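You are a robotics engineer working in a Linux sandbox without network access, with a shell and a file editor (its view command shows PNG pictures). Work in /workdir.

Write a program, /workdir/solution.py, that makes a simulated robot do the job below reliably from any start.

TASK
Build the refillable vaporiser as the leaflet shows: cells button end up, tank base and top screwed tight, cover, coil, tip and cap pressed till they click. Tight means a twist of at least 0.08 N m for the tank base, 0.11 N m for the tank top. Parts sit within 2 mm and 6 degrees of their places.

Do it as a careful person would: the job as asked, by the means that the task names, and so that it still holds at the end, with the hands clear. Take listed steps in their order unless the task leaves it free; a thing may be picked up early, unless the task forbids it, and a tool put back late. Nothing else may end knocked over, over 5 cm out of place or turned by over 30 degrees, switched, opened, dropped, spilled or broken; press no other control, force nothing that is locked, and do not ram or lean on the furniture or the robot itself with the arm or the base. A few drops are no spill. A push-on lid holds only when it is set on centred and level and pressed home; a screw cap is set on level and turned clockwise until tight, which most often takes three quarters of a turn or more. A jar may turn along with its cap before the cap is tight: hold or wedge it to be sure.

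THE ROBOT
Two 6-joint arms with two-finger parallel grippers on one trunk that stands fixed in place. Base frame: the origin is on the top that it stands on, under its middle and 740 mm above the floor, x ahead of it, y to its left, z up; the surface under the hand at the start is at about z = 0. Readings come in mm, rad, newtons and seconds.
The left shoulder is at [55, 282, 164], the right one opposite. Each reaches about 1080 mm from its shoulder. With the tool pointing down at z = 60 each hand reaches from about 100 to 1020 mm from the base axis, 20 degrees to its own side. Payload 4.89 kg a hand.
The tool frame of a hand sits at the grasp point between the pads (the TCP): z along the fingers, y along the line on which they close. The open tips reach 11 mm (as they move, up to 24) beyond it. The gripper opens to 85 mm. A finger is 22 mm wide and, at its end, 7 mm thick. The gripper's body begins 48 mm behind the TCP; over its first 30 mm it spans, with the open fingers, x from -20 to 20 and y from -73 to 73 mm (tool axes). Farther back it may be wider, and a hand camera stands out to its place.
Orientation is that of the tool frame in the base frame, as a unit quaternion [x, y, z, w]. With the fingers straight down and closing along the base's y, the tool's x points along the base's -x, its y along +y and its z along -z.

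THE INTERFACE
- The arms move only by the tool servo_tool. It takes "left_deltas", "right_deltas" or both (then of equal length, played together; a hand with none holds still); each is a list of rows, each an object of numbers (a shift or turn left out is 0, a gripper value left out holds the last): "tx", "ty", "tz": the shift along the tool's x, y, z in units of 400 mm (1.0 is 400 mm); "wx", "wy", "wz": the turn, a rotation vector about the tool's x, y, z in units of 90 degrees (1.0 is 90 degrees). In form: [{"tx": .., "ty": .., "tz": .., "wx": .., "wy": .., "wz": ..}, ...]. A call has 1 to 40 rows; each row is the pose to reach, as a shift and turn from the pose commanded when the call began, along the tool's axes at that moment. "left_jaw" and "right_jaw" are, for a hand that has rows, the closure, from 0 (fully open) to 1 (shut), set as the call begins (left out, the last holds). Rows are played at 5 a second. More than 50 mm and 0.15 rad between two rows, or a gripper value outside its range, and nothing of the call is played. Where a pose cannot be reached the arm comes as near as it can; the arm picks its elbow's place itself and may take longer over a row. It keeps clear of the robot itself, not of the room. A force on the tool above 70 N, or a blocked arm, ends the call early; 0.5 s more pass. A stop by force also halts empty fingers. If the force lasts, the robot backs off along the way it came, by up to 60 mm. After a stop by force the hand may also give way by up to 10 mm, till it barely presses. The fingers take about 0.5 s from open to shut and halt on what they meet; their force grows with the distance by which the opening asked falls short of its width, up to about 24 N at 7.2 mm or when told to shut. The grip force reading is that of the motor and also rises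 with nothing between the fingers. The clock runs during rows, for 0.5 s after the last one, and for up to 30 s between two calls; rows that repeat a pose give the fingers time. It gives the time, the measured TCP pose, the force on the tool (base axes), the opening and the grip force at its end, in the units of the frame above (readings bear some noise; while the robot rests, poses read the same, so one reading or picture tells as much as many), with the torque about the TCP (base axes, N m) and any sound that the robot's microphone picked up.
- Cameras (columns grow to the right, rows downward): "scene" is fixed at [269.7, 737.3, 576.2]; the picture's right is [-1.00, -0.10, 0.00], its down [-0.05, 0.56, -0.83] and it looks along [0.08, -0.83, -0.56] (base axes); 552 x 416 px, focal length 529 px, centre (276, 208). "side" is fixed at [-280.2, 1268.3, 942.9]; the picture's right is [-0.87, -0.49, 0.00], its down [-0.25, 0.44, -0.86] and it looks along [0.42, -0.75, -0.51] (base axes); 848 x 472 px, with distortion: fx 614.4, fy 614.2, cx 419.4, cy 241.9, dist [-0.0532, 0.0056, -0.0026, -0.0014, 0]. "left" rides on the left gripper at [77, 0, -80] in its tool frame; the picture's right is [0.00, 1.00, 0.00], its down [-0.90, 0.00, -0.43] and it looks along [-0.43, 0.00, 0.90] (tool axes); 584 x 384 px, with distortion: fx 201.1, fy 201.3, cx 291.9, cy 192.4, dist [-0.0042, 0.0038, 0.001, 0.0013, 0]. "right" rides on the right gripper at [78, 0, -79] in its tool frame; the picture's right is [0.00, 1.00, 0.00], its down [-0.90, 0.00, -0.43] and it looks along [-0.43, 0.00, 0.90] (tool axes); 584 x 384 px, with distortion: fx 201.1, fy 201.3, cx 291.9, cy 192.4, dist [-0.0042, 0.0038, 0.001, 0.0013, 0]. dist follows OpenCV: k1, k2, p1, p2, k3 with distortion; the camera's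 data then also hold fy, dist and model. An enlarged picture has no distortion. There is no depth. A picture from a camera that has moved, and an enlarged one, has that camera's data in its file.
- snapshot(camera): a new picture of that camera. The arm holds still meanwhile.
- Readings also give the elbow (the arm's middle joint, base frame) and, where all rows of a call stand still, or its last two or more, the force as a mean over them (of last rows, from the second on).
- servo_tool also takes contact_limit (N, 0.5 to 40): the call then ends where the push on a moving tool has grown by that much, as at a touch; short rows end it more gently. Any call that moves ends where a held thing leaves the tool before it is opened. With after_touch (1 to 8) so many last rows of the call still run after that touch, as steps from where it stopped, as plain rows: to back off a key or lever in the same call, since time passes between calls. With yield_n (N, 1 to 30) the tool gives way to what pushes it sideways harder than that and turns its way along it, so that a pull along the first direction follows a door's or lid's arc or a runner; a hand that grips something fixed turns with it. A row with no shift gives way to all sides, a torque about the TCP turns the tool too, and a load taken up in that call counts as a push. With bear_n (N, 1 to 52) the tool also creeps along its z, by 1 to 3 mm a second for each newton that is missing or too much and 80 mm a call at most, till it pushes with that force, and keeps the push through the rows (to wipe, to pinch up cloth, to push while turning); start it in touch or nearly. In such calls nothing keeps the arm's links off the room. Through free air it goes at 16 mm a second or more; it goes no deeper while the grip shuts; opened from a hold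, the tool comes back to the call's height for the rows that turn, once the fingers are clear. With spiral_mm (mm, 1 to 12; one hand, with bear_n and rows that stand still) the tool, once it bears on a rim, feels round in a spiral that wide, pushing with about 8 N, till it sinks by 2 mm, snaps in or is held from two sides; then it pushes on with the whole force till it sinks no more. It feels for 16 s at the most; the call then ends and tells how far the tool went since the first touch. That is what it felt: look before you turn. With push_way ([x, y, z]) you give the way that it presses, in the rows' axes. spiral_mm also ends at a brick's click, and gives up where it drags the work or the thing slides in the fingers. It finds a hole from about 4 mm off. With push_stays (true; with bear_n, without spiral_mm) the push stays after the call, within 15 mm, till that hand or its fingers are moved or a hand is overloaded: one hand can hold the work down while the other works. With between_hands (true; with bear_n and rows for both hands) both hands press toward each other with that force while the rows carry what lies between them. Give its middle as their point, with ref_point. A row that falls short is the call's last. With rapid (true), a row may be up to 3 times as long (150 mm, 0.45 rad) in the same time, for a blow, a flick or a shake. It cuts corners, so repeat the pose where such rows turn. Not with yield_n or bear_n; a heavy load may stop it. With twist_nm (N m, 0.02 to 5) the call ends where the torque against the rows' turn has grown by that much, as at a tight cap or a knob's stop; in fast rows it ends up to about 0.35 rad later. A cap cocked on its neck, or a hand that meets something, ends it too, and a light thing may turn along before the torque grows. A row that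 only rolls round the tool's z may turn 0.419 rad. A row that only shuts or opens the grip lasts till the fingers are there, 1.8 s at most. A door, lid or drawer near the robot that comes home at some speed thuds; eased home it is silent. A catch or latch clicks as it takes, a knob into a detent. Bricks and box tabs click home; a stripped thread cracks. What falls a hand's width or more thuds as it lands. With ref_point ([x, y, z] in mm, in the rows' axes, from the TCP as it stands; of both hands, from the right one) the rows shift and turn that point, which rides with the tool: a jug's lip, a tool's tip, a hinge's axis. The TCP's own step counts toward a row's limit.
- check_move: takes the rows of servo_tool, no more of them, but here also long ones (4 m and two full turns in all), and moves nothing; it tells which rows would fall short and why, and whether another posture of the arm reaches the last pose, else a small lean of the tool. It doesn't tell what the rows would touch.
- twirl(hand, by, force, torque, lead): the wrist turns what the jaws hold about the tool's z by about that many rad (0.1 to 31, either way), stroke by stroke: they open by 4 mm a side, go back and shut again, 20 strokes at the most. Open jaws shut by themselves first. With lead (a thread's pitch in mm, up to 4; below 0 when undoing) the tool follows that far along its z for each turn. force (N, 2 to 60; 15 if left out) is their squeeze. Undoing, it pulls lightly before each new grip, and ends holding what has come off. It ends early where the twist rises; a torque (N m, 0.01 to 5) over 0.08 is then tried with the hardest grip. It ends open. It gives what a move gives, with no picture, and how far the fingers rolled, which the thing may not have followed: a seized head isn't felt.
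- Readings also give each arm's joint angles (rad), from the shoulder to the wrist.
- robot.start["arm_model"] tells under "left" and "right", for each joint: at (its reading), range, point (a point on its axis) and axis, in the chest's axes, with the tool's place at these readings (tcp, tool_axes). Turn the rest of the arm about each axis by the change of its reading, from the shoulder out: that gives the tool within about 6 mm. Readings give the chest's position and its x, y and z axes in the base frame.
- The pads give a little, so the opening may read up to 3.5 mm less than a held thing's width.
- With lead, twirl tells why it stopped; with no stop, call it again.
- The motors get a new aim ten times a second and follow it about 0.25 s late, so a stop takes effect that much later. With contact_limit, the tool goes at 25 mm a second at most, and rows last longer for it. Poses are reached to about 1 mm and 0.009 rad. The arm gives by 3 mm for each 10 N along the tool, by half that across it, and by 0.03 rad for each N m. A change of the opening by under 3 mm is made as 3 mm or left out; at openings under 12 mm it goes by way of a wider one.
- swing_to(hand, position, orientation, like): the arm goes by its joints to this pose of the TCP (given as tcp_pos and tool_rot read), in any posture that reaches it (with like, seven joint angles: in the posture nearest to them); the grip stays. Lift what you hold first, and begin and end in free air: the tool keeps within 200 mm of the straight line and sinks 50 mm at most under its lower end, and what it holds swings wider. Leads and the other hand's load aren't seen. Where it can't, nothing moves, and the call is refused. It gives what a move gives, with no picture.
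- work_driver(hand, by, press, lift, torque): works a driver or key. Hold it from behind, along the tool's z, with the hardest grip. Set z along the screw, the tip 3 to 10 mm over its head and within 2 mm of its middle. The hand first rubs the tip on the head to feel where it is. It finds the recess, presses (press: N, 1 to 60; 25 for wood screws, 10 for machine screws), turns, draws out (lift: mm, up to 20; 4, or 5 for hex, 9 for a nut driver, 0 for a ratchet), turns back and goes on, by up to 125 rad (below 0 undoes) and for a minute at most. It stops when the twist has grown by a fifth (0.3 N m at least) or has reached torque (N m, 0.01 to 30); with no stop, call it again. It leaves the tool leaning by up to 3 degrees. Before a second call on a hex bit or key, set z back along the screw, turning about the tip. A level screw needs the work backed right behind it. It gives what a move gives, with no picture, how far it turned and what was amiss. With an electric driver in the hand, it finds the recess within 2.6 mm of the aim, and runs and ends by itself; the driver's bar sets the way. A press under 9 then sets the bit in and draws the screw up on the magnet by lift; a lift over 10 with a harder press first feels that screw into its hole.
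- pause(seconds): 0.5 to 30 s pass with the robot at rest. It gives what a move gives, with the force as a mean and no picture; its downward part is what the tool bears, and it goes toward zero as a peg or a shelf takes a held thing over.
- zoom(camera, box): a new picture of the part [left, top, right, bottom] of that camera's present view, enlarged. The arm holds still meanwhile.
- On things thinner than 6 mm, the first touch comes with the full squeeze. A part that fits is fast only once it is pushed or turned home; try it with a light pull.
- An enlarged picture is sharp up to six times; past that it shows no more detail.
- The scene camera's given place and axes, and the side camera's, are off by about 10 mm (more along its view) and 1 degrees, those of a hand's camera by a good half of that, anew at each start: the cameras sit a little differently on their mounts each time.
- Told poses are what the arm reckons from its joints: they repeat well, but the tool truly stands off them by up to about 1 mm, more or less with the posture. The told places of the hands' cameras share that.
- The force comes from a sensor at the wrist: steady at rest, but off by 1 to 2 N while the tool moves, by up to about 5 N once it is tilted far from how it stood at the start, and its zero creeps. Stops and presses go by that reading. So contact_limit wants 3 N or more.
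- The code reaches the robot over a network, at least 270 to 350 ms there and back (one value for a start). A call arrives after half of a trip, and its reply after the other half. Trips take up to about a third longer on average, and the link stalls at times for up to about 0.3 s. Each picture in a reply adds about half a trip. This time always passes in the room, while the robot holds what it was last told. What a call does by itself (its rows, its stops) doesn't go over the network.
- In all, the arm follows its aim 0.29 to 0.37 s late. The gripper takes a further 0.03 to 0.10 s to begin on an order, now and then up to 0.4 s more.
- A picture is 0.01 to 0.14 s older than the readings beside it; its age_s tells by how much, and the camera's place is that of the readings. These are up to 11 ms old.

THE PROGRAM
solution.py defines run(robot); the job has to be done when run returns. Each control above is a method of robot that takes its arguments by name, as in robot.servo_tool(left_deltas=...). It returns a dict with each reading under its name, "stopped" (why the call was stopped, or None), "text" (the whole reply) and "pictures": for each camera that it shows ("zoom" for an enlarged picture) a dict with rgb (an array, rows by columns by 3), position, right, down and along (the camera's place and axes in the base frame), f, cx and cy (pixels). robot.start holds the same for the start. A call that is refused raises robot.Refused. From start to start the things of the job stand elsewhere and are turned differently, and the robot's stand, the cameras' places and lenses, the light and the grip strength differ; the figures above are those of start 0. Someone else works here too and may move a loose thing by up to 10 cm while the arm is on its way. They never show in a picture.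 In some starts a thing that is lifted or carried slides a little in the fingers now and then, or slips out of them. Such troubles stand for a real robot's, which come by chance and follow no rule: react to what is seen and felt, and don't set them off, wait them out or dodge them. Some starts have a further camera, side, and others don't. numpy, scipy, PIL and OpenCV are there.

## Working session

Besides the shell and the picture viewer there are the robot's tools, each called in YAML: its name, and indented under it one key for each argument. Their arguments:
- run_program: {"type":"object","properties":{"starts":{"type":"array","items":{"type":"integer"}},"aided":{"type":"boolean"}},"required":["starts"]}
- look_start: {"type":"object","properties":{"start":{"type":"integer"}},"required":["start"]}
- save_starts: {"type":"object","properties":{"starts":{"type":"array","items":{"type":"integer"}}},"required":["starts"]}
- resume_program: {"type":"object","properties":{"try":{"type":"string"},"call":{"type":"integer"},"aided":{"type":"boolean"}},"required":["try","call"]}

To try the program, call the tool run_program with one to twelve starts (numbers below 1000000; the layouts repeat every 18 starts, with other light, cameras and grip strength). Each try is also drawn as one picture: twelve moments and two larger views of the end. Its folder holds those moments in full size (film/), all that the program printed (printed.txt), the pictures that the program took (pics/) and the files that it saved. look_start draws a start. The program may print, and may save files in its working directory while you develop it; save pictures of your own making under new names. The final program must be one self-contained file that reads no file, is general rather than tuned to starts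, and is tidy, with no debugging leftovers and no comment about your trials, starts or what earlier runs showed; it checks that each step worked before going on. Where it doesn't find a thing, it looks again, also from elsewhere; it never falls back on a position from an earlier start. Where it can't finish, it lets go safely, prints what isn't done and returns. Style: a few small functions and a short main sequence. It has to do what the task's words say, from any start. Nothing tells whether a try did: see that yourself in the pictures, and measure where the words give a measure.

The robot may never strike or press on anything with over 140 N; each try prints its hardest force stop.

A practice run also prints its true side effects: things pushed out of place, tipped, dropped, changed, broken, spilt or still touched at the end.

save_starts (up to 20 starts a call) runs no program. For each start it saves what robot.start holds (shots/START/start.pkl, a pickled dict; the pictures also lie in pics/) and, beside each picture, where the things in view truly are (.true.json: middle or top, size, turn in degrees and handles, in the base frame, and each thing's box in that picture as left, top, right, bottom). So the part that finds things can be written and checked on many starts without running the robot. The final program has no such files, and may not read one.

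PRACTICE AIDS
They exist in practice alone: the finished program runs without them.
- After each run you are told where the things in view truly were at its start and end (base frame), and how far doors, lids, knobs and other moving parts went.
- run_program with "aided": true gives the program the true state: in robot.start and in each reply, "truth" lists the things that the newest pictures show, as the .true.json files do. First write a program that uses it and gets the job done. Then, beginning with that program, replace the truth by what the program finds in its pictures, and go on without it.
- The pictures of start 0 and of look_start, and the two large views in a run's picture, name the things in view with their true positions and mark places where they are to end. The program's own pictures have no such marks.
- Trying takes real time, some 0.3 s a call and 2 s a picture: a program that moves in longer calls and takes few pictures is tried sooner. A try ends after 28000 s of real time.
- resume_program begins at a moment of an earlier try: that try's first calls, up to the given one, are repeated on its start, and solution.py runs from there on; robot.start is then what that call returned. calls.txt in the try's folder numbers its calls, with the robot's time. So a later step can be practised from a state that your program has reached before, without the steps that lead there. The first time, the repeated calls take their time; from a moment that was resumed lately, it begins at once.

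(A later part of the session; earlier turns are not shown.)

```bash
cd /workdir; ls; wc -l src/*.py
```

```text
dev
layouts.py
pics
runs
shots
solution.py
src
start0
   87 src/10_geometry.py
  213 src/20_parts.py
   86 src/30_arm.py
  258 src/40_vision.py
   83 src/45_chart.py
  210 src/50_motion.py
  187 src/60_planning.py
  102 src/70_looking.py
  186 src/80_skills.py
   77 src/90_main.py
 1489 total
```

```bash
cd /workdir; cat src/10_geometry.py src/20_parts.py src/30_arm.py
```

```text
"""Builds the refillable vaporiser of the leaflet. Lengths are in mm, angles in rad."""
import itertools
import re
from dataclasses import dataclass, field
from functools import cached_property

import cv2
import numpy as np
from numpy.linalg import inv, norm
from scipy import ndimage
from scipy.optimize import least_squares
from scipy.spatial import cKDTree
from scipy.spatial.transform import Rotation

X, Y, Z = np.eye(3)
DEG = np.pi / 180


class Setback(Exception):
    """A step went wrong in a way that a new look and a new try may mend."""


# ------------------------------------------------------------------ geometry

def vec(*values):
    return np.array(values, float)


def unit(v):
    return v / (norm(v, axis=-1, keepdims=True) + 1e-12)


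def turn(rotation_vector):
    return cv2.Rodrigues(np.asarray(rotation_vector, float))[0]


def rotation_vector(R):
    return Rotation.from_matrix(R).as_rotvec()


def angle_between(a, b):
    return np.arccos(np.clip(unit(a) @ unit(b), -1, 1))


def pose(place=(0, 0, 0), axes=np.eye(3)):
    T = np.eye(4)
    T[:3, :3], T[:3, 3] = axes, place
    return T


def carry(T, points):
    return points @ T[:3, :3].T + T[:3, 3]


def shifted(T, shift):
    return pose(shift) @ T


def turned(T, rotation, pivot):
    return pose(pivot, turn(rotation)) @ pose(-pivot) @ T


def heading(yaw, pitch=0.0):
    """Axes of a tool that points down and leans by pitch, its camera trailing."""
    return turn(yaw * Z) @ turn(-pitch * Y) @ np.diag([-1.0, 1.0, -1.0])


def yaw_of(direction):
    return np.arctan2(direction[1], direction[0])


def circle(count):
    return np.arange(count) * 2 * np.pi / count


def thinned(rows, count):
    """At most so many of the rows, spread evenly but without a pattern."""
    return rows[(np.arange(count) * 0.618034 % 1 * len(rows)).astype(int)] if len(rows) > count else rows


def between(a, b, step, turn_step=0.13):
    """Poses on the straight way from a to b, without a."""
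    shift, rotation = b[:3, 3] - a[:3, 3], rotation_vector(b[:3, :3] @ a[:3, :3].T)
    count = int(max(norm(shift) / step, norm(rotation) / turn_step)) + 1
    return [pose(a[:3, 3] + k * shift, turn(k * rotation) @ a[:3, :3]) for k in np.arange(1, count + 1) / count]


# --------------------------------------------------------------------- parts

class Turned:
    """A solid of revolution. Outside and bore are lists of (radius, height), from below upward."""

    def __init__(self, outside, bore=((0, 0),), at=(0, 0, 0), opaque=True):
        self.outside, self.bore, self.at, self.opaque = vec(*outside), vec(*bore), vec(*at), opaque

    def raised(self, shift):
        return Turned(self.outside, self.bore, self.at + shift, self.opaque)

    def contains(self, points):
        p = points - self.at
        r, z = np.hypot(p[..., 0], p[..., 1]), p[..., 2]
        outer = np.interp(z, self.outside[:, 1], self.outside[:, 0], left=0, right=0)
        return (r < outer) & (r >= np.interp(z, self.bore[:, 1], self.bore[:, 0]))

    def lines(self, eye):
        """Its circles, and its flanks as seen from the eye, as lists of points."""
        found = []
        for r, z in np.vstack([self.outside, self.bore]):
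            a = np.linspace(0, 2 * np.pi, int(6 * r) + 1)
            found.append(np.c_[r * np.cos(a), r * np.sin(a), np.full(len(a), z)])
        eye = eye - self.at
        for (r0, z0), (r1, z1) in zip(self.outside, self.outside[1:]):
            if z1 - z0 > 1.5 and r0 == r1 and r0 < norm(eye[:2]):
                for a in yaw_of(eye) + np.arccos(r0 / norm(eye[:2])) * vec(1, -1):
                    found.append(np.linspace(*(vec(r0 * np.cos(a), r0 * np.sin(a), z) for z in (z0, z1)), int(z1 - z0) + 1))
        return [line + self.at for line in found]

    def skin(self):
        heights = np.union1d(self.outside[:, 1], np.arange(self.outside[0, 1], self.outside[-1, 1], 3))
        rings = np.vstack([self.outside, np.c_[np.interp(heights, self.outside[:, 1], self.outside[:, 0]), heights]])
        return self.at + vec(*[(r * np.cos(a), r * np.sin(a), z) for r, z in rings for a in circle(24)])


class Block:
    """A box between two corners."""
    opaque = True

    def __init__(self, low, high):
        self.low, self.high = vec(*low), vec(*high)

    def raised(self, shift):
        return Block(self.low + shift, self.high + shift)

    def contains(self, points):
        return ((points > self.low) & (points < self.high)).all(-1)

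    def lines(self, eye):
        corners = vec(*itertools.product(*zip(self.low, self.high)))
        return [np.linspace(a, b, int(norm(a - b) / 1.5) + 2)
                for a, b in itertools.combinations(corners, 2) if (a != b).sum() == 1]

    def skin(self):
        grid = vec(*itertools.product(*(np.linspace(a, b, int((b - a) / 3) + 2) for a, b in zip(self.low, self.high))))
        return grid[~self.contains(grid)]


def ring(inner, outer, height, chamfer):
    return Turned([(outer - chamfer, 0), (outer, chamfer), (outer, height - chamfer), (outer - chamfer, height)],
                  [(inner + chamfer, 0), (inner, chamfer), (inner, height - chamfer), (inner + chamfer, height)])


def mark(radius, at):
    return Turned([(radius, 0)], at=at, opaque=False)


def outline(pieces, eye, screens=()):
    """The edge points of a shape that the eye can see, and their directions."""
    lines = [line for piece in pieces for line in piece.lines(eye) if len(line) > 1]
    points = np.vstack([(line[1:] + line[:-1]) / 2 for line in lines])
    ways = unit(np.vstack([np.diff(line, axis=0) for line in lines]))
    rays = points[:, None] + unit(eye - points)[:, None] * np.geomspace(0.5, 70, 28)[:, None]
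    hidden = np.zeros(len(points), bool)
    for piece, into in [(piece, np.eye(4)) for piece in pieces] + list(screens):
        if piece.opaque:
            hidden |= piece.contains(carry(into, rays)).any(1)
    return points[~hidden], ways[~hidden]


@dataclass(eq=False)
class Part:
    """A part of the kit. Its frame lies at the middle of its foot, z up as it is built in."""
    name: str
    pieces: list
    colour: str
    seat: tuple = (0, 0, 0)         # where its foot ends, in the body's frame
    width: float = 0                # between the pads
    grip: float = 0                 # height of the fingertips over its foot
    squeeze: float = 9              # by how much the jaws are asked to undercut the width
    slack: float = 3                # how far over its seat it may rest once it has entered
    tamp: float = 0                 # the jaws' opening for pressing it down
    clicks: bool = False
    twist: float = 0                # N m to screw it to
    tilts: tuple = (0, 90, 180)     # degrees, at which it can rest on the bench
    post: float = 0                 # height of the post that it is stored on
    patches: tuple = ()             # (colour, block) where it has another colour
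    place: np.ndarray = None        # its pose on the bench, once it is found
    measured: bool = False          # whether that pose is from a close look
    laid: bool = False              # whether it lies on its seat
    mistaken: list = field(default_factory=list)        # places where it seemed to be and wasn't

    def __post_init__(self):
        self.skin = np.vstack([piece.skin() for piece in self.pieces])
        self.height = self.skin[:, 2].max()
        self.middle = Z * self.height / 2
        self.size = norm(self.skin - self.middle, axis=1).max()
        self.round = not isinstance(self.pieces[0], Block)
        self.seat = vec(*self.seat)
        self.headings = 24 if self.seat[0] == STACK else 2      # at which the fingers can bring it to its seat
        self.silhouettes = {}

    def absorb(self, part):
        self.pieces = self.pieces + [piece.raised(part.seat) for piece in part.pieces]
        self.__post_init__()

    def contains(self, points):
        return np.any([piece.contains(points) for piece in self.pieces], 0)

    def gripped_at(self):
        return (self.grip + fingertip(self.width)) * Z

    def girth(self):
        """Points on its axis, a millimetre apart, where it is widest."""
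        widest = self.skin[np.hypot(*self.skin[:, :2].T) > self.skin[:, 0].max() - .01, 2] if self.round else (0, min(self.height, 58))
        return np.arange(min(widest), max(widest) + .1)[:, None] * Z

    def top(self):
        return carry(self.place, self.skin)[:, 2].max()

    def outposts(self, T):
        """A few points of its skin, at the pose T."""
        return carry(T, thinned(self.skin, 40))

    def resting(self, spot, axes, level=0.0):
        """Its pose with these axes and its middle over the spot."""
        T = pose(vec(*spot[:2], 0) - axes @ self.middle, axes)
        return shifted(T, (level - carry(T, self.skin)[:, 2].min()) * Z)

    def rests(self, spot):
        """The ways in which it may rest at a spot."""
        ways = [(0, 0, self.post)] * (self.post > 0)
        for tilt in self.tilts:
            count = 1 if self.round and tilt % 180 == 0 else 12 if self.size < 30 else 24
            ways += [(yaw, tilt * DEG, 0) for yaw in circle(count)]
        return [self.resting(spot, turn(yaw * Z) @ turn(tilt * (Y if self.round else X)), level) for yaw, tilt, level in ways]

    def looks(self, eye):
        """Points at which the eye should see each of its colours, and points just beside it."""
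        yaw = yaw_of(eye)
        key = round(angle_between(eye - self.middle, Z), 1), 0 if self.round else round(yaw * 6) / 6
        if key not in self.silhouettes:
            self.silhouettes[key] = self.silhouette(turn(key[1] * Z) @ turn(key[0] * Y))
        groups, beside = self.silhouettes[key]
        spin = turn((key[1] - yaw) * self.round * Z)
        return {colour: group @ spin for colour, group in groups.items()}, beside @ spin

    def silhouette(self, axes):
        steps = np.linspace(-1.25, 1.25, 41) * self.size
        plane = steps[:, None, None] * axes[:, 0] + steps[:, None] * axes[:, 1]
        depths = np.linspace(-self.size, self.size, 60)[:, None]
        rays = self.middle + plane[:, :, None] + unit(plane - 260 * axes[:, 2])[:, :, None] * depths
        inside = self.contains(rays)
        hit = inside.any(2)
        points = rays[hit][np.arange(hit.sum()), inside[hit].argmax(1)]
        colours = np.full(len(points), self.colour, object)
        for colour, block in self.patches:
            colours[block.contains(points)] = colour
        groups = {colour: points[colours == colour] for colour in set(colours) - {None}}
        beside = ndimage.binary_dilation(hit, iterations=3) & ~ndimage.binary_dilation(hit, iterations=2)
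        return {colour: thinned(group, 40) for colour, group in groups.items() if len(group) > 3}, thinned(self.middle + plane[beside], 40)


def band(colour, low, high):
    return colour, Block((-50, -50, low), (50, 50, high))


BAYS, STACK = (-28.0, -4.5), 25.8


def make_kit():
    """The body, and the other parts in the leaflet's order."""
    body = [Block((-42, -16, 0), (9, 16, 60)), Block((9.6, -16, 0), (42, 16, 76)),
            mark(11, (STACK, 0, 76)), mark(5.1, (STACK, 0, 76))] + [mark(10.5, (x, 0, 60)) for x in BAYS]
    cell = [Turned([(8.3, 0), (9, .7), (9, 53.5), (9, 59.5), (9, 63.2), (8.3, 64), (7, 64), (4, 64), (4, 65)])]
    cover = [Block((-25.4, -16, 0), (25.4, 16, 15.4))] + [mark(10, (x, 0, 0)) for x in (-12, 12)]
    base = [Turned([(3.5, 0), (3.5, 4.5), (15, 4.5), (15, 14), (14.5, 14.5), (12.5, 14.5), (12.5, 21.1), (11.4, 21.5),
                    (11.4, 29.6), (10.5, 30.5)], [(0, 19), (6.2, 19), (6.2, 29.4), (7.3, 30.5)])]
    coil = [Turned([(5.2, 0), (6, .8), (6, 3.3), (6, 4.3), (6, 7), (6, 26), (5.1, 27)], [(0, 20), (3.1, 20), (3.1, 27)])]
    tube = [Turned([(14, 0), (14, 26)], [(11.6, 0), (11.6, 26)], opaque=False)]
    top = [Turned([(9, 0), (9, 8.5), (11.4, 8.5), (11.4, 12), (15, 12), (15, 23.4), (14.4, 24)],
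                  [(7.2, 0), (6.2, 1), (6.2, 9), (0, 9), (0, 17), (5.2, 17), (5.2, 22.9), (6.3, 24)])]
    tip = [Turned([(4.3, 0), (5, .7), (5, 6), (7.5, 6), (7.5, 21.2), (6.7, 22)], [(2.6, 0), (2.6, 21.1), (3.5, 22)])]
    cap = [Turned([(10.25, 0), (10.25, 12.6), (8.8, 14)], [(7.8, 0), (7.8, 12), (0, 12)])]
    cells = [Part(name, cell, "green", (x, 0, 6.3), 18, 55, patches=[band("dark", 53.5, 59.5), band(None, 62, 66)])
             for name, x in zip(("first cell", "second cell"), BAYS)]
    return [
        Part("body", body, "red", tilts=(0,), patches=[("dark", Block((9, -50, -1), (50, 50, 60))), band(None, 60, 200)]),
        *cells,
        Part("cover", cover, "dark", (-16.5, 0, 60), 32, 4, slack=4, clicks=True),
        Part("tank base", base, "grey", (STACK, 0, 71.5), 25, 15.5, slack=6, twist=.15, tilts=(0, 21, 90, 103, 180),
             patches=[band("yellow", -1, 4.4)]),
        Part("air ring", [ring(12.8, 15.3, 7, .5)], "yellow", (STACK, 0, 86), 30.6, 1.2, tamp=26.5, tilts=(0,), post=14),
        Part("coil", coil, "grey", (STACK, 0, 92), 12, 13, slack=4, clicks=True, patches=[band("yellow", -1, 7)]),
        Part("seal ring", [ring(11.6, 14.4, 3.6, .9)], "orange", (STACK, 0, 93), 28.8, 0, squeeze=1.5, slack=4,
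             tamp=24.5, tilts=(0,), post=14),
        Part("tube", tube, "glass", (STACK, 0, 96.6), 28, 12, tamp=20, tilts=(0, 90), patches=[band("table", -1, 25)]),
        Part("tank top", top, "dark", (STACK, 0, 111), 30, 13, slack=7, twist=.17),
        Part("drip tip", tip, "grey", (STACK, 0, 129), 15, 9, slack=4, clicks=True),
        Part("dust cap", cap, "yellow", (STACK, 0, 140), 20.5, 3, squeeze=2.5, slack=6, clicks=True)]


# ------------------------------------------------------- the arms' geometry

SHOULDER = vec(60, -420, 164)
JOINT_LOW = vec(-2.9, -1.55, 0.25, -1.05, 0.35, -2.98)
JOINT_HIGH = vec(2.9, 1.85, 2.78, 4.65, 2.75, 2.98)
MAST = np.array([(0, 0, 15, 58), (0, 0, 55, 45), (60, -420, 0, 76), (60, 420, 0, 76)] + [(x, 0, 88, 30) for x in range(-110, 51, 20)]
                + [(-0.25 * (z - 90), 0, z, 26) for z in range(110, 1000, 25)], float)


def arm_spheres(joints, side):
    """For rows of joint angles: spheres (x, y, z, radius) that fill the arm, and the tool's poses."""
    pan, lift, elbow, wrist, bend, roll = (angle[:, None] for angle in np.atleast_2d(joints).T)
    out, inward = np.cos(pan) * X + np.sin(pan) * Y, np.cos(pan) * Y - np.sin(pan) * X
    droop = lift + elbow - wrist
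    link = np.cos(droop) * out - np.sin(droop) * Z
    along = np.sin(bend) * np.cross(inward, link) + np.cos(bend) * inward
    across = -np.cos(roll) * link - np.sin(roll) * np.cross(along, link)
    upper = 425 * (np.sin(lift) * out + np.cos(lift) * Z)
    fore = 392 * (np.sin(lift + elbow) * out + np.cos(lift + elbow) * Z)
    knee = SHOULDER + 7 * inward + upper
    hub = knee + fore + 127 * inward + 100 * link
    spheres = ([(SHOULDER + k * inward, 66) for k in (0, 70, 140)] + [(SHOULDER - 90 * Z + 0 * out, 64)]
               + [(SHOULDER + 138 * inward + k * upper, 56) for k in np.arange(1, 8) / 8]
               + [(knee + k * inward, 61) for k in (5, 70, 135)] + [(knee + k * fore, 45) for k in np.arange(1, 9) / 9]
               + [(knee + fore + k * inward, 47) for k in (-15, 35, 85, 130)] + [(hub - k * link, 47) for k in (50, 120)]
               + [(hub + k * along, 46) for k in (-15, 35, 85)])
    mirror = vec(1, -side, 1)
    tool = np.tile(np.eye(4), (len(out), 1, 1))
    tool[:, :3, 0], tool[:, :3, 2], tool[:, :3, 3] = across * mirror, along * mirror, (hub + 242 * along) * mirror
    tool[:, :3, 1] = np.cross(tool[:, :3, 2], tool[:, :3, 0])
    return np.stack([np.c_[at * mirror, np.full(len(out), r)] for at, r in spheres], 1), tool


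def joints_for(tool, side, limited=True):
    """The joint angles (elbow up) for a pose of the tool, or None."""
    mirror = vec(1, -side, 1)
    across, along = tool[:3, 0] * mirror, tool[:3, 2] * mirror
    hub = tool[:3, 3] * mirror - 242 * along - SHOULDER
    reach = np.sqrt(max(hub[0] ** 2 + hub[1] ** 2 - 134 ** 2, 0))
    pan = yaw_of(hub) - np.arctan2(134, reach)
    out, inward = vec(np.cos(pan), np.sin(pan), 0), vec(-np.sin(pan), np.cos(pan), 0)
    droop = np.arctan2(-along @ out, -along[2])
    link = np.cos(droop) * out - np.sin(droop) * Z
    far, high = reach - 100 * np.cos(droop), hub[2] + 100 * np.sin(droop)
    elbow = np.arccos(np.clip((far ** 2 + high ** 2 - 425 ** 2 - 392 ** 2) / (2 * 425 * 392), -1, 1))
    lift = np.arctan2(far, high) - np.arctan2(392 * np.sin(elbow), 425 + 392 * np.cos(elbow))
    roll = np.arctan2(-across @ np.cross(along, link), -across @ link)
    joints = vec(pan, lift, elbow, lift + elbow - droop, angle_between(along, inward), roll)
    return joints if not limited or (reach > 60 and (joints > JOINT_LOW).all() and (joints < JOINT_HIGH).all()) else None


def fingertip(opening):
    """How far the fingertips reach beyond the grasp point."""
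    return np.sqrt(57.5 ** 2 - (opening / 2 - 5.7) ** 2) - 33


def pad_spheres(opening):
    return vec(*[(x, side * (opening / 2 + 3.4), fingertip(opening) - back, 3.8)
                 for x in (-7.5, -2.5, 2.5, 7.5) for side in (-1, 1) for back in (3.5, 9, 15, 24, 33)])


def hand_spheres(opening):
    """Camera, palm and finger links, in the tool's frame."""
    y, z = opening / 2, fingertip(opening)
    half = ([(0, 25, -68, 24), (0, 54, -84, 22)] + [(x, y + 10, z - back, 6) for x in (-3, 3) for back in (19, 27, 35)]
            + [(0, y + 16 + k * (40 - y), z - 48 - k * (z + 16), 16) for k in (0, .33, .67, 1)]
            + [(x, y + 8, z - 52, 13) for x in (-8, 8)])
    return vec((83, 0, -92, 33), (50, 0, -125, 18), (0, 0, -120, 44), (0, 0, -88, 40),
               *half, *[(x, -y, z, r) for x, y, z, r in half])


def finger_blocks(opening):
    y, z = opening / 2, fingertip(opening)
    return [Block((-11.5, low, -60), (11.5, low + 12, z + .5)) for low in (y - .3, -y - 11.7)]


def spheres_at(tools, spheres):
    places = np.einsum("nij,kj->nki", tools[:, :3, :3], spheres[:, :3]) + tools[:, None, :3, 3]
    return np.dstack([places, np.broadcast_to(spheres[:, 3], places.shape[:2])])


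def gap_between(a, b):
    """The least gap between two sets of spheres, for each row."""
    return (norm(a[..., :, None, :3] - b[..., None, :, :3], axis=-1) - a[..., :, None, 3] - b[..., None, :, 3]).min((-1, -2))
```

```bash
cd /workdir; cat src/40_vision.py src/45_chart.py
```

```text
# ------------------------------------------------------------------ pictures

LENS_LEAN = 25.5 * DEG
LOOKING_DISTANCE, LOOKING_OPENING = 215, 45
NOMINAL_MOUNT = pose((77, 0, -80), turn(-LENS_LEAN * Y) @ turn(np.pi / 2 * Z))
HUES = {"red": (-29, 11), "orange": (-4, 9), "yellow": (18, 11), "green": (125, 28)}     # degrees: middle, half width


def ramp(value, nothing, all_of_it):
    return np.clip((value - nothing) / (all_of_it - nothing), 0, 1)


def sample(image, pixels):
    flat = np.resize(pixels.astype(np.float32).reshape(-1, 2), (pixels.size // 2048 + 1, 1024, 2))
    values = cv2.remap(image, flat, None, cv2.INTER_LINEAR, borderMode=cv2.BORDER_REPLICATE)
    return values.reshape(-1, *image.shape[2:])[:pixels.size // 2].reshape(*pixels.shape[:-1], *image.shape[2:])


def tints(rgb):
    """How warm, how green and how light each pixel is. The first two don't change with the exposure."""
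    red, green, blue = np.moveaxis(np.log(cv2.GaussianBlur(np.float32(rgb), (0, 0), 0.8) + 10), -1, 0)
    return red - blue, green - (red + blue) / 2, (red + green + blue) / 3


def colour_maps(rgb, table_tint, pixels_per_mm):
    """For each colour's name, how clearly each pixel shows it, from 0 to 1."""
    warm, green, light = tints(rgb)
    hue, vivid = np.arctan2(green, warm) / DEG, ramp(np.hypot(warm, green), .15, .3)
    maps = {name: vivid * ramp(abs(hue - middle), half + 3, half - 3) for name, (middle, half) in HUES.items()}
    table = ramp(warm / table_tint[0], .5, .7) * ramp(abs(green - table_tint[1]), .16, .1) * ramp(light, 3.4, 3.7)
    blurred = cv2.GaussianBlur(light, (0, 0), max(0.8, 0.5 * pixels_per_mm))
    window, fringe = (np.ones((int(mm * pixels_per_mm) | 1,) * 2, np.uint8) for mm in (7, 5))
    ridge = cv2.morphologyEx(blurred, cv2.MORPH_TOPHAT, window)
    glass = ramp(ridge, .025, .08) * (cv2.erode(table, fringe) > .3)
    grey = np.clip(1 - table - sum(maps.values()), 0, 1)
    lighter = light - np.percentile(light[table >= min(table.max(), .9)], 70)
    dark = np.maximum(grey * ramp(lighter, .3, .1), ramp(lighter, -.6, -.9) * (1 - maps["green"]) * (1 - maps["red"]))
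    maps.update(table=table, glass=glass, grey=grey, dark=dark)
    return {name: np.uint8(255 * values) for name, values in maps.items()}


class View:
    """A picture from a hand's camera, with the robot as it stood at that time."""

    def __init__(self, picture, hand):
        self.rgb, self.focal = np.asarray(picture["rgb"]), picture["f"]
        self.centre = vec(picture["cx"], picture["cy"]) - 0.5
        self.hand, self.tool, self.opening = hand, hand.tool, hand.opening
        self.screens = np.vstack([hand.spheres(), hand.other.spheres(), MAST])
        self.size = vec(*self.rgb.shape[1::-1])
        self.blurs = {}

    @property
    def camera(self):
        return self.tool @ self.hand.mount

    @cached_property
    def maps(self):
        return colour_maps(self.rgb, self.hand.bench.tint, self.focal / max(self.camera[2, 3], 200))

    @cached_property
    def unscreened(self):
        """A coarse mask of the pixels in which the robot doesn't show."""
        grid = np.moveaxis(np.mgrid[0:self.size[1]:4, 0:self.size[0]:4][::-1], 0, -1)
        rays = unit(np.dstack([(grid - self.centre) / self.focal, np.ones(grid.shape[:2])]))
        middles, radii = carry(inv(self.camera), self.screens[:, :3]), self.screens[:, 3] + 3
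        outside = norm(middles, axis=1) > radii + 5
        limits = np.sqrt(norm(middles[outside], axis=1) ** 2 - radii[outside] ** 2)
        return np.float32((rays @ middles[outside].T < limits).all(-1))

    def screen(self, spheres=np.zeros((0, 4))):
        """Adds spheres through which it doesn't see, and has the mask drawn anew."""
        self.screens = np.vstack([self.screens, spheres])
        vars(self).pop("unscreened", None)

    def pixels(self, in_camera):
        return self.centre + self.focal * in_camera[..., :2] / np.maximum(in_camera[..., 2:], 1)

    def project(self, points):
        return self.pixels(carry(inv(self.camera), points))

    def shows(self, pixels):
        return ((pixels > 1) & (pixels < self.size - 2)).all(-1)

    def shows_freely(self, pixels):
        return self.shows(pixels) & (sample(self.unscreened, pixels / 4) > .9)

    def share(self, colour, pixels):
        return sample(self.maps[colour], pixels) / np.float32(255)

    def colours(self, pixels, blur):
        if blur not in self.blurs:
            self.blurs[blur] = cv2.GaussianBlur(np.sqrt(self.rgb + np.float32(8)) * 20, (0, 0), blur)
        return sample(self.blurs[blur], pixels)

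    def trace(self, pieces, in_camera):
        """The visible edge points of a shape, their pixels and their normals in the picture."""
        screens = [(block, self.hand.mount @ in_camera) for block in finger_blocks(self.opening)]
        points, ways = outline(pieces, inv(in_camera)[:3, 3], screens)
        pixels = self.pixels(carry(in_camera, points))
        normals = unit(self.pixels(carry(in_camera, points + 0.1 * ways)) - pixels)[:, ::-1] * (1, -1)
        return points, pixels, normals

    def nearest_edges(self, pixels, normals, reach):
        """How far along each normal the nearest clear edge lies, and how clear it is (0 to 1)."""
        steps = np.arange(-reach - 1, reach + 1.1, 0.5)
        rays = pixels[:, None] + normals[:, None] * steps[:, None]
        profile = sum(self.colours(rays + k * normals[:, None, ::-1] * (1, -1), 1.0) for k in (-1.5, 0, 1.5)) / 3
        slope = norm(profile[:, 2:] - profile[:, :-2], axis=2)
        before, at, after, steps = slope[:, :-2], slope[:, 1:-1], slope[:, 2:], steps[2:-2]
        clear = ((at >= before) & (at > after)) * at ** 2 / (at ** 2 + 9)
        best = np.arange(len(at)), np.argmax(clear * at ** 0.25 * np.exp(-(steps / reach) ** 2), 1)
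        finer = 0.25 * (after - before)[best] / np.maximum((2 * at - before - after)[best], 1e-6)
        return steps[best[1]] + np.clip(finer, -.25, .25), clear[best] * self.shows(pixels)


# ------------------------------------------------------------ fitting shapes

class Sight:
    """How a part at about a given pose should show in a view. It rates stacks of poses near that one, from 0 to 1."""

    def __init__(self, view, part, T):
        self.view, self.part, self.in_camera = view, part, inv(view.camera) @ T

    @cached_property
    def edges(self):
        points, _, normals = self.view.trace(self.part.pieces, self.in_camera)
        return thinned(points, 120), thinned(normals, 120)

    @cached_property
    def looks(self):
        return self.part.looks(inv(self.in_camera)[:3, 3])

    def pixels(self, points, poses):
        poses = inv(self.view.camera) @ poses
        return self.view.pixels(points @ poses[:, :3, :3].transpose(0, 2, 1) + poses[:, None, :3, 3])

    def rate_edges(self, poses, grain):
        points, normals = self.edges
        if len(points) < 10:
            return np.zeros(len(poses))
        pixels = self.pixels(points, poses)
        blur = max(1.0, round(0.5 * grain * self.view.focal / norm(self.in_camera[:3, 3])))
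        across, along = (norm(self.view.colours(pixels + way * blur, blur) - self.view.colours(pixels - way * blur, blur), axis=-1)
                         for way in (normals, normals[:, ::-1] * (1, -1)))
        return (np.maximum(across - along, 0) / (across + 6) * self.view.shows(pixels)).mean(1)

    def rate_colours(self, poses):
        def share(colour, points):
            return self.view.share(colour, self.pixels(points, poses)).mean(1)
        groups, beside = self.looks
        if not groups or not len(beside):
            return np.zeros(len(poses))
        within = np.prod([share(*group) + .02 for group in groups.items()], 0) ** (1 / len(groups))
        return within * (1 - share(self.part.colour, beside))


def around(T, pivot, reach, count, turns=(0,), axes=(X, Y)):
    """A stack of poses near T: shifted within reach along two axes, and turned about the third."""
    steps = np.linspace(-reach, reach, count)
    shifts = np.zeros((count * count, 4, 4))
    shifts[:, :3, 3] = vec(*itertools.product(steps, steps)) @ vec(*axes)
    return np.vstack([turned(T, angle * np.cross(*axes), carry(T, pivot)) + shifts for angle in turns])


def search(views, part, T, reach, turning=0.0, by_colour=True):
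    """The pose near T, on the same level, at which the part's edges and colours fit best, and its rating."""
    sights = [Sight(view, part, T) for view in views]
    while reach > 0.4:
        poses = around(T, part.middle, reach, 7, np.unique(np.linspace(-turning, turning, 5)))
        ratings = np.mean([sight.rate_edges(poses, reach / 3) * (sight.rate_colours(poses) if by_colour else 1)
                           for sight in sights], 0)
        T, reach, turning = poses[ratings.argmax()], reach / 2.5, turning / 2.5
    return T, ratings.max()


def nudged(T, change, pivot=np.zeros(3)):
    """T after a shift and a turn (three numbers each, in the outer axes) about one of its own points."""
    return shifted(turned(T, change[3:6], carry(T, pivot)), change[:3])


def fit(views, part, guess, leeway, frame=np.eye(4), lowest=-1):
    """Lays the part's edges, from a height upward, on those of the pictures, within a leeway along the frame's axes.
    Returns its pose, and the share of its edges that the pictures bear out."""
    def placed(x):
        return frame @ nudged(inv(frame) @ guess, x * leeway, part.middle)

    def misfit(x):
        rows, T = [x], placed(x)
        for view, points, edges, normals, clear in matches:
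            miss = ((view.project(carry(T, points)) - edges) * normals).sum(1)
            rows.append(clear * miss / np.sqrt((1 + abs(miss)) * len(miss) / 150))
        return np.concatenate(rows)
    x = np.zeros(6)
    for reach in (6, 4, 2.5, 2):
        matches, borne = [], [[0]]
        for view in views:
            traced = view.trace(part.pieces, inv(view.camera) @ placed(x))
            points, pixels, normals = (rows[traced[0][:, 2] > lowest] for rows in traced)
            if len(points) > 10:
                offsets, clear = view.nearest_edges(pixels, normals, reach)
                matches.append((view, points, pixels + normals * offsets[:, None], normals, clear))
                borne.append(clear * (abs(offsets) < 1.3))
        x = least_squares(misfit, x, max_nfev=8).x
    return placed(x), np.concatenate(borne).mean()


def views_of(views, point, radius):
    """The views that show a ball round the point most nearly."""
    rim = point + radius * np.vstack([np.eye(3), -np.eye(3)])
    whole = [view for view in views if view.shows_freely(view.project(rim)).sum() >= 5]
    return sorted(whole, key=lambda view: norm(view.camera[:3, 3] - point))[:4]


def identify(views, part, spots, reach):
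    """How the part rests near one of the spots, and the rating of that."""
    guesses = []
    for spot in spots:
        chosen = views_of(views, vec(*spot[:2], part.height / 2), part.size / 2)
        for T in part.rests(spot) if chosen else ():
            poses = around(T, part.middle, reach, int(np.clip(reach * 12 / part.size, 7, 17)) | 1)
            ratings = np.mean([Sight(view, part, T).rate_colours(poses) for view in chosen], 0)
            guesses.append((ratings.max() * len(chosen) / (len(chosen) + .7), poses[ratings.argmax()], chosen))
    guesses.sort(key=lambda guess: -guess[0])
    found, tried, axis = [(None, 0.0)], [], 2 if part.round else 0
    for first, T, chosen in guesses:
        alike = any(norm((T - S)[:2, 3]) < part.size / 2 and abs(T - S)[2].max() < .01 and T[:3, axis] @ S[:3, axis] > .9
                    for S in tried)
        if first > guesses[0][0] / 2.5 and not alike and len(tried) < 40:
            tried.append(T)
            upright = abs(T[2, 2]) > .99 and part.round
            T, rating = search(chosen, part, T, 3 + part.size / 12, 0 if upright else min(.3, 10 / part.size))
            doubts = sum(norm(T[:2, 3] - spot[:2]) < 20 for spot in part.mistaken) + 0.4 * (T[2, 2] < .99)
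            found.append((T, rating * 0.6 ** doubts * len(chosen) / (len(chosen) + .7)))
    return max(found, key=lambda pair: pair[1])


def calibrate(hand, views, part, spot):
    """Finds how the camera sits on the hand, from where the views see the middle of a part that stands near the spot.
    Returns the part's pose and the number of views that agree on it."""
    def misfit(x, height):
        hand.mount = nudged(NOMINAL_MOUNT, x[:6] * vec(5, 5, 6, .01, .01, .01))
        misses = [(view.project(x[6:]) - pixel) / view.focal * 1e5 / norm(view.camera[:3, 3] - x[6:]) for view, pixel in seen]
        return np.r_[x[:6], np.ravel(misses) / np.sqrt(1 + np.ravel(misses) ** 2 / 8), (x[8] - height[0]) / height[1]]
    seen = []
    for view in views:
        T, rating = identify([view], part, [spot], 20)
        if rating > .1:
            seen.append((view, view.project(carry(fit([view], part, T, vec(3, 3, 10, 0, 0, 0), view.camera)[0], part.middle))))
    x = least_squares(misfit, np.r_[np.zeros(6), spot[:2], 10], args=[(10, 30)]).x
    T = min(part.rests(x[6:]), key=lambda T: abs(carry(T, part.middle)[2] - x[8]))
    result = least_squares(misfit, x, args=[(carry(T, part.middle)[2], .3)])
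    misses = misfit(result.x, (0, 1))[6:-1].reshape(-1, 2)
    for view in views:
        view.screen()
    return shifted(T, (result.x[6:] - x[6:]) * (1, 1, 0)), (norm(misses, axis=1) < 1.6).sum()


# ------------------------------------------------------- charting the bench

def grid(step):
    """Points of the bench top, by x and y."""
    x, y = np.mgrid[-120:800:step, -760:640:step].astype(np.float32)
    return np.dstack([x, y, 0 * x])


def gather(views, colour, points):
    """For each view, how clearly it shows the colour at each point; NaN where it doesn't show the point."""
    shown = np.full((len(views), *points.shape[:-1]), np.nan, np.float32)
    for view, values in zip(views, shown):
        pixels = view.project(points)
        free = view.shows_freely(pixels)
        values[free] = view.share(colour, pixels[free])
    return shown


def table_tint(views):
    points = grid(10)[18:48, 45:105]
    pixels = [(view, (seen := view.project(points))[view.shows_freely(seen)]) for view in views]
    return np.median(np.vstack([sample(np.dstack(tints(view.rgb)[:2]), at) for view, at in pixels]), 0)


def table_behind(views, points):
    """How clearly any view sees the table through each point; NaN where none shows the point."""
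    return np.fmax.reduce(gather(views, "table", points))


def chart_room(bench, views):
    """Finds the bench's edges and the leaflets that lean on it."""
    top = grid(4)
    seen = table_behind(views, top)
    table = ndimage.binary_opening(seen > .5, np.ones((7, 7)))
    bench.front_edge = top[table.sum(1) > .6 * np.isfinite(seen).sum(1), 0, 0].min() + 8
    bench.back_wall = top[table.sum(1) > 10, 0, 0].max() - 12
    bench.right_wall = top[0, table.sum(0) > 10, 1].min() + 12
    holes = sum(table_behind(views, top + z * vec(BOARD_SLOPE, 0, 1)) > .5 for z in (15, 40, 70, 100, 140, 180))
    board = (table_behind(views, top + 2 * Z) < .5) & (holes < 2) & (top[..., 0] > 300)
    board = ndimage.binary_opening(board, np.ones((3, 5)))
    board = ndimage.binary_propagation(ndimage.binary_opening(board, np.ones((3, 45))), mask=board)
    edge = np.where(board, top[..., 0] - 3, 2000).min(0)
    edge[edge > ndimage.minimum_filter1d(edge, 41) + 40] = 2000       # shade beside a leaflet
    bench.rows, bench.board_edge = top[0, :, 1], ndimage.minimum_filter1d(edge, 7)


def distance_to(parts, points):
    """How far each point lies from the parts, seen from above."""
    shadows = [carry(part.place, part.skin)[:, :2] for part in parts if part.place is not None]
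    return cKDTree(np.vstack(shadows + [vec(0, 0)])).query(points[..., :2], distance_upper_bound=200)[0]


def chart_clutter(bench, views):
    """Finds what else stands on the bench, layer by layer: space is free where a view sees the table through it."""
    for view, part in itertools.product(views, bench.parts):
        if part.place is not None:
            view.screen(np.insert(part.outposts(part.place), 3, part.size / 6, axis=1))
    top, clutter = grid(4), []
    taken = (table_behind(views, top + 2 * Z) < .5) & bench.holds(top)
    from_robot = np.min([norm(top - foot * (1, 1, 0), axis=2) for foot in (0 * X, SHOULDER, SHOULDER * (1, -1, 1))], 0)
    allowed = ndimage.binary_dilation(taken, iterations=3) & (distance_to(bench.parts, top) > 9) & (from_robot > 115)
    taken = ndimage.binary_opening(taken & allowed, np.ones((2, 2)))
    for height in (2, 8, 14, 20, 28, 38, 50, 65, 80, 95, 110, 125):
        taken = ndimage.binary_dilation(taken) & allowed
        taken[taken] = np.nan_to_num(table_behind(views, top[taken] + height * Z), nan=height < 25) < .5
        clutter.append(top[taken] + height * Z)
    bench.clutter = np.vstack(clutter)


def likely_spots(bench, views, part):
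    """The places where the views agree on a patch of the part's colour that no other part accounts for."""
    points = grid(3)
    spread = min(part.size / 2.2, 12) / 3
    score = np.zeros(points.shape[:2], np.float32)
    for height in {part.height if part.colour == "glass" else 8, part.post + 3 if part.post else 8}:
        shown = gather(views, part.colour, points + height * Z)
        mean = np.nansum(shown, 0) / (np.isfinite(shown).sum(0) + .5)
        score = np.maximum(score, ndimage.gaussian_filter(mean, spread) - ndimage.gaussian_filter(mean, 2.5 * spread))
    peaks = (score == ndimage.maximum_filter(score, 7)) & (score > 0.01) & bench.holds(points) & (points[..., 1] < 470)
    spots = points[peaks][np.argsort(-score[peaks])]
    return spots[distance_to([other for other in bench.parts if other is not part], spots) > 8]
```

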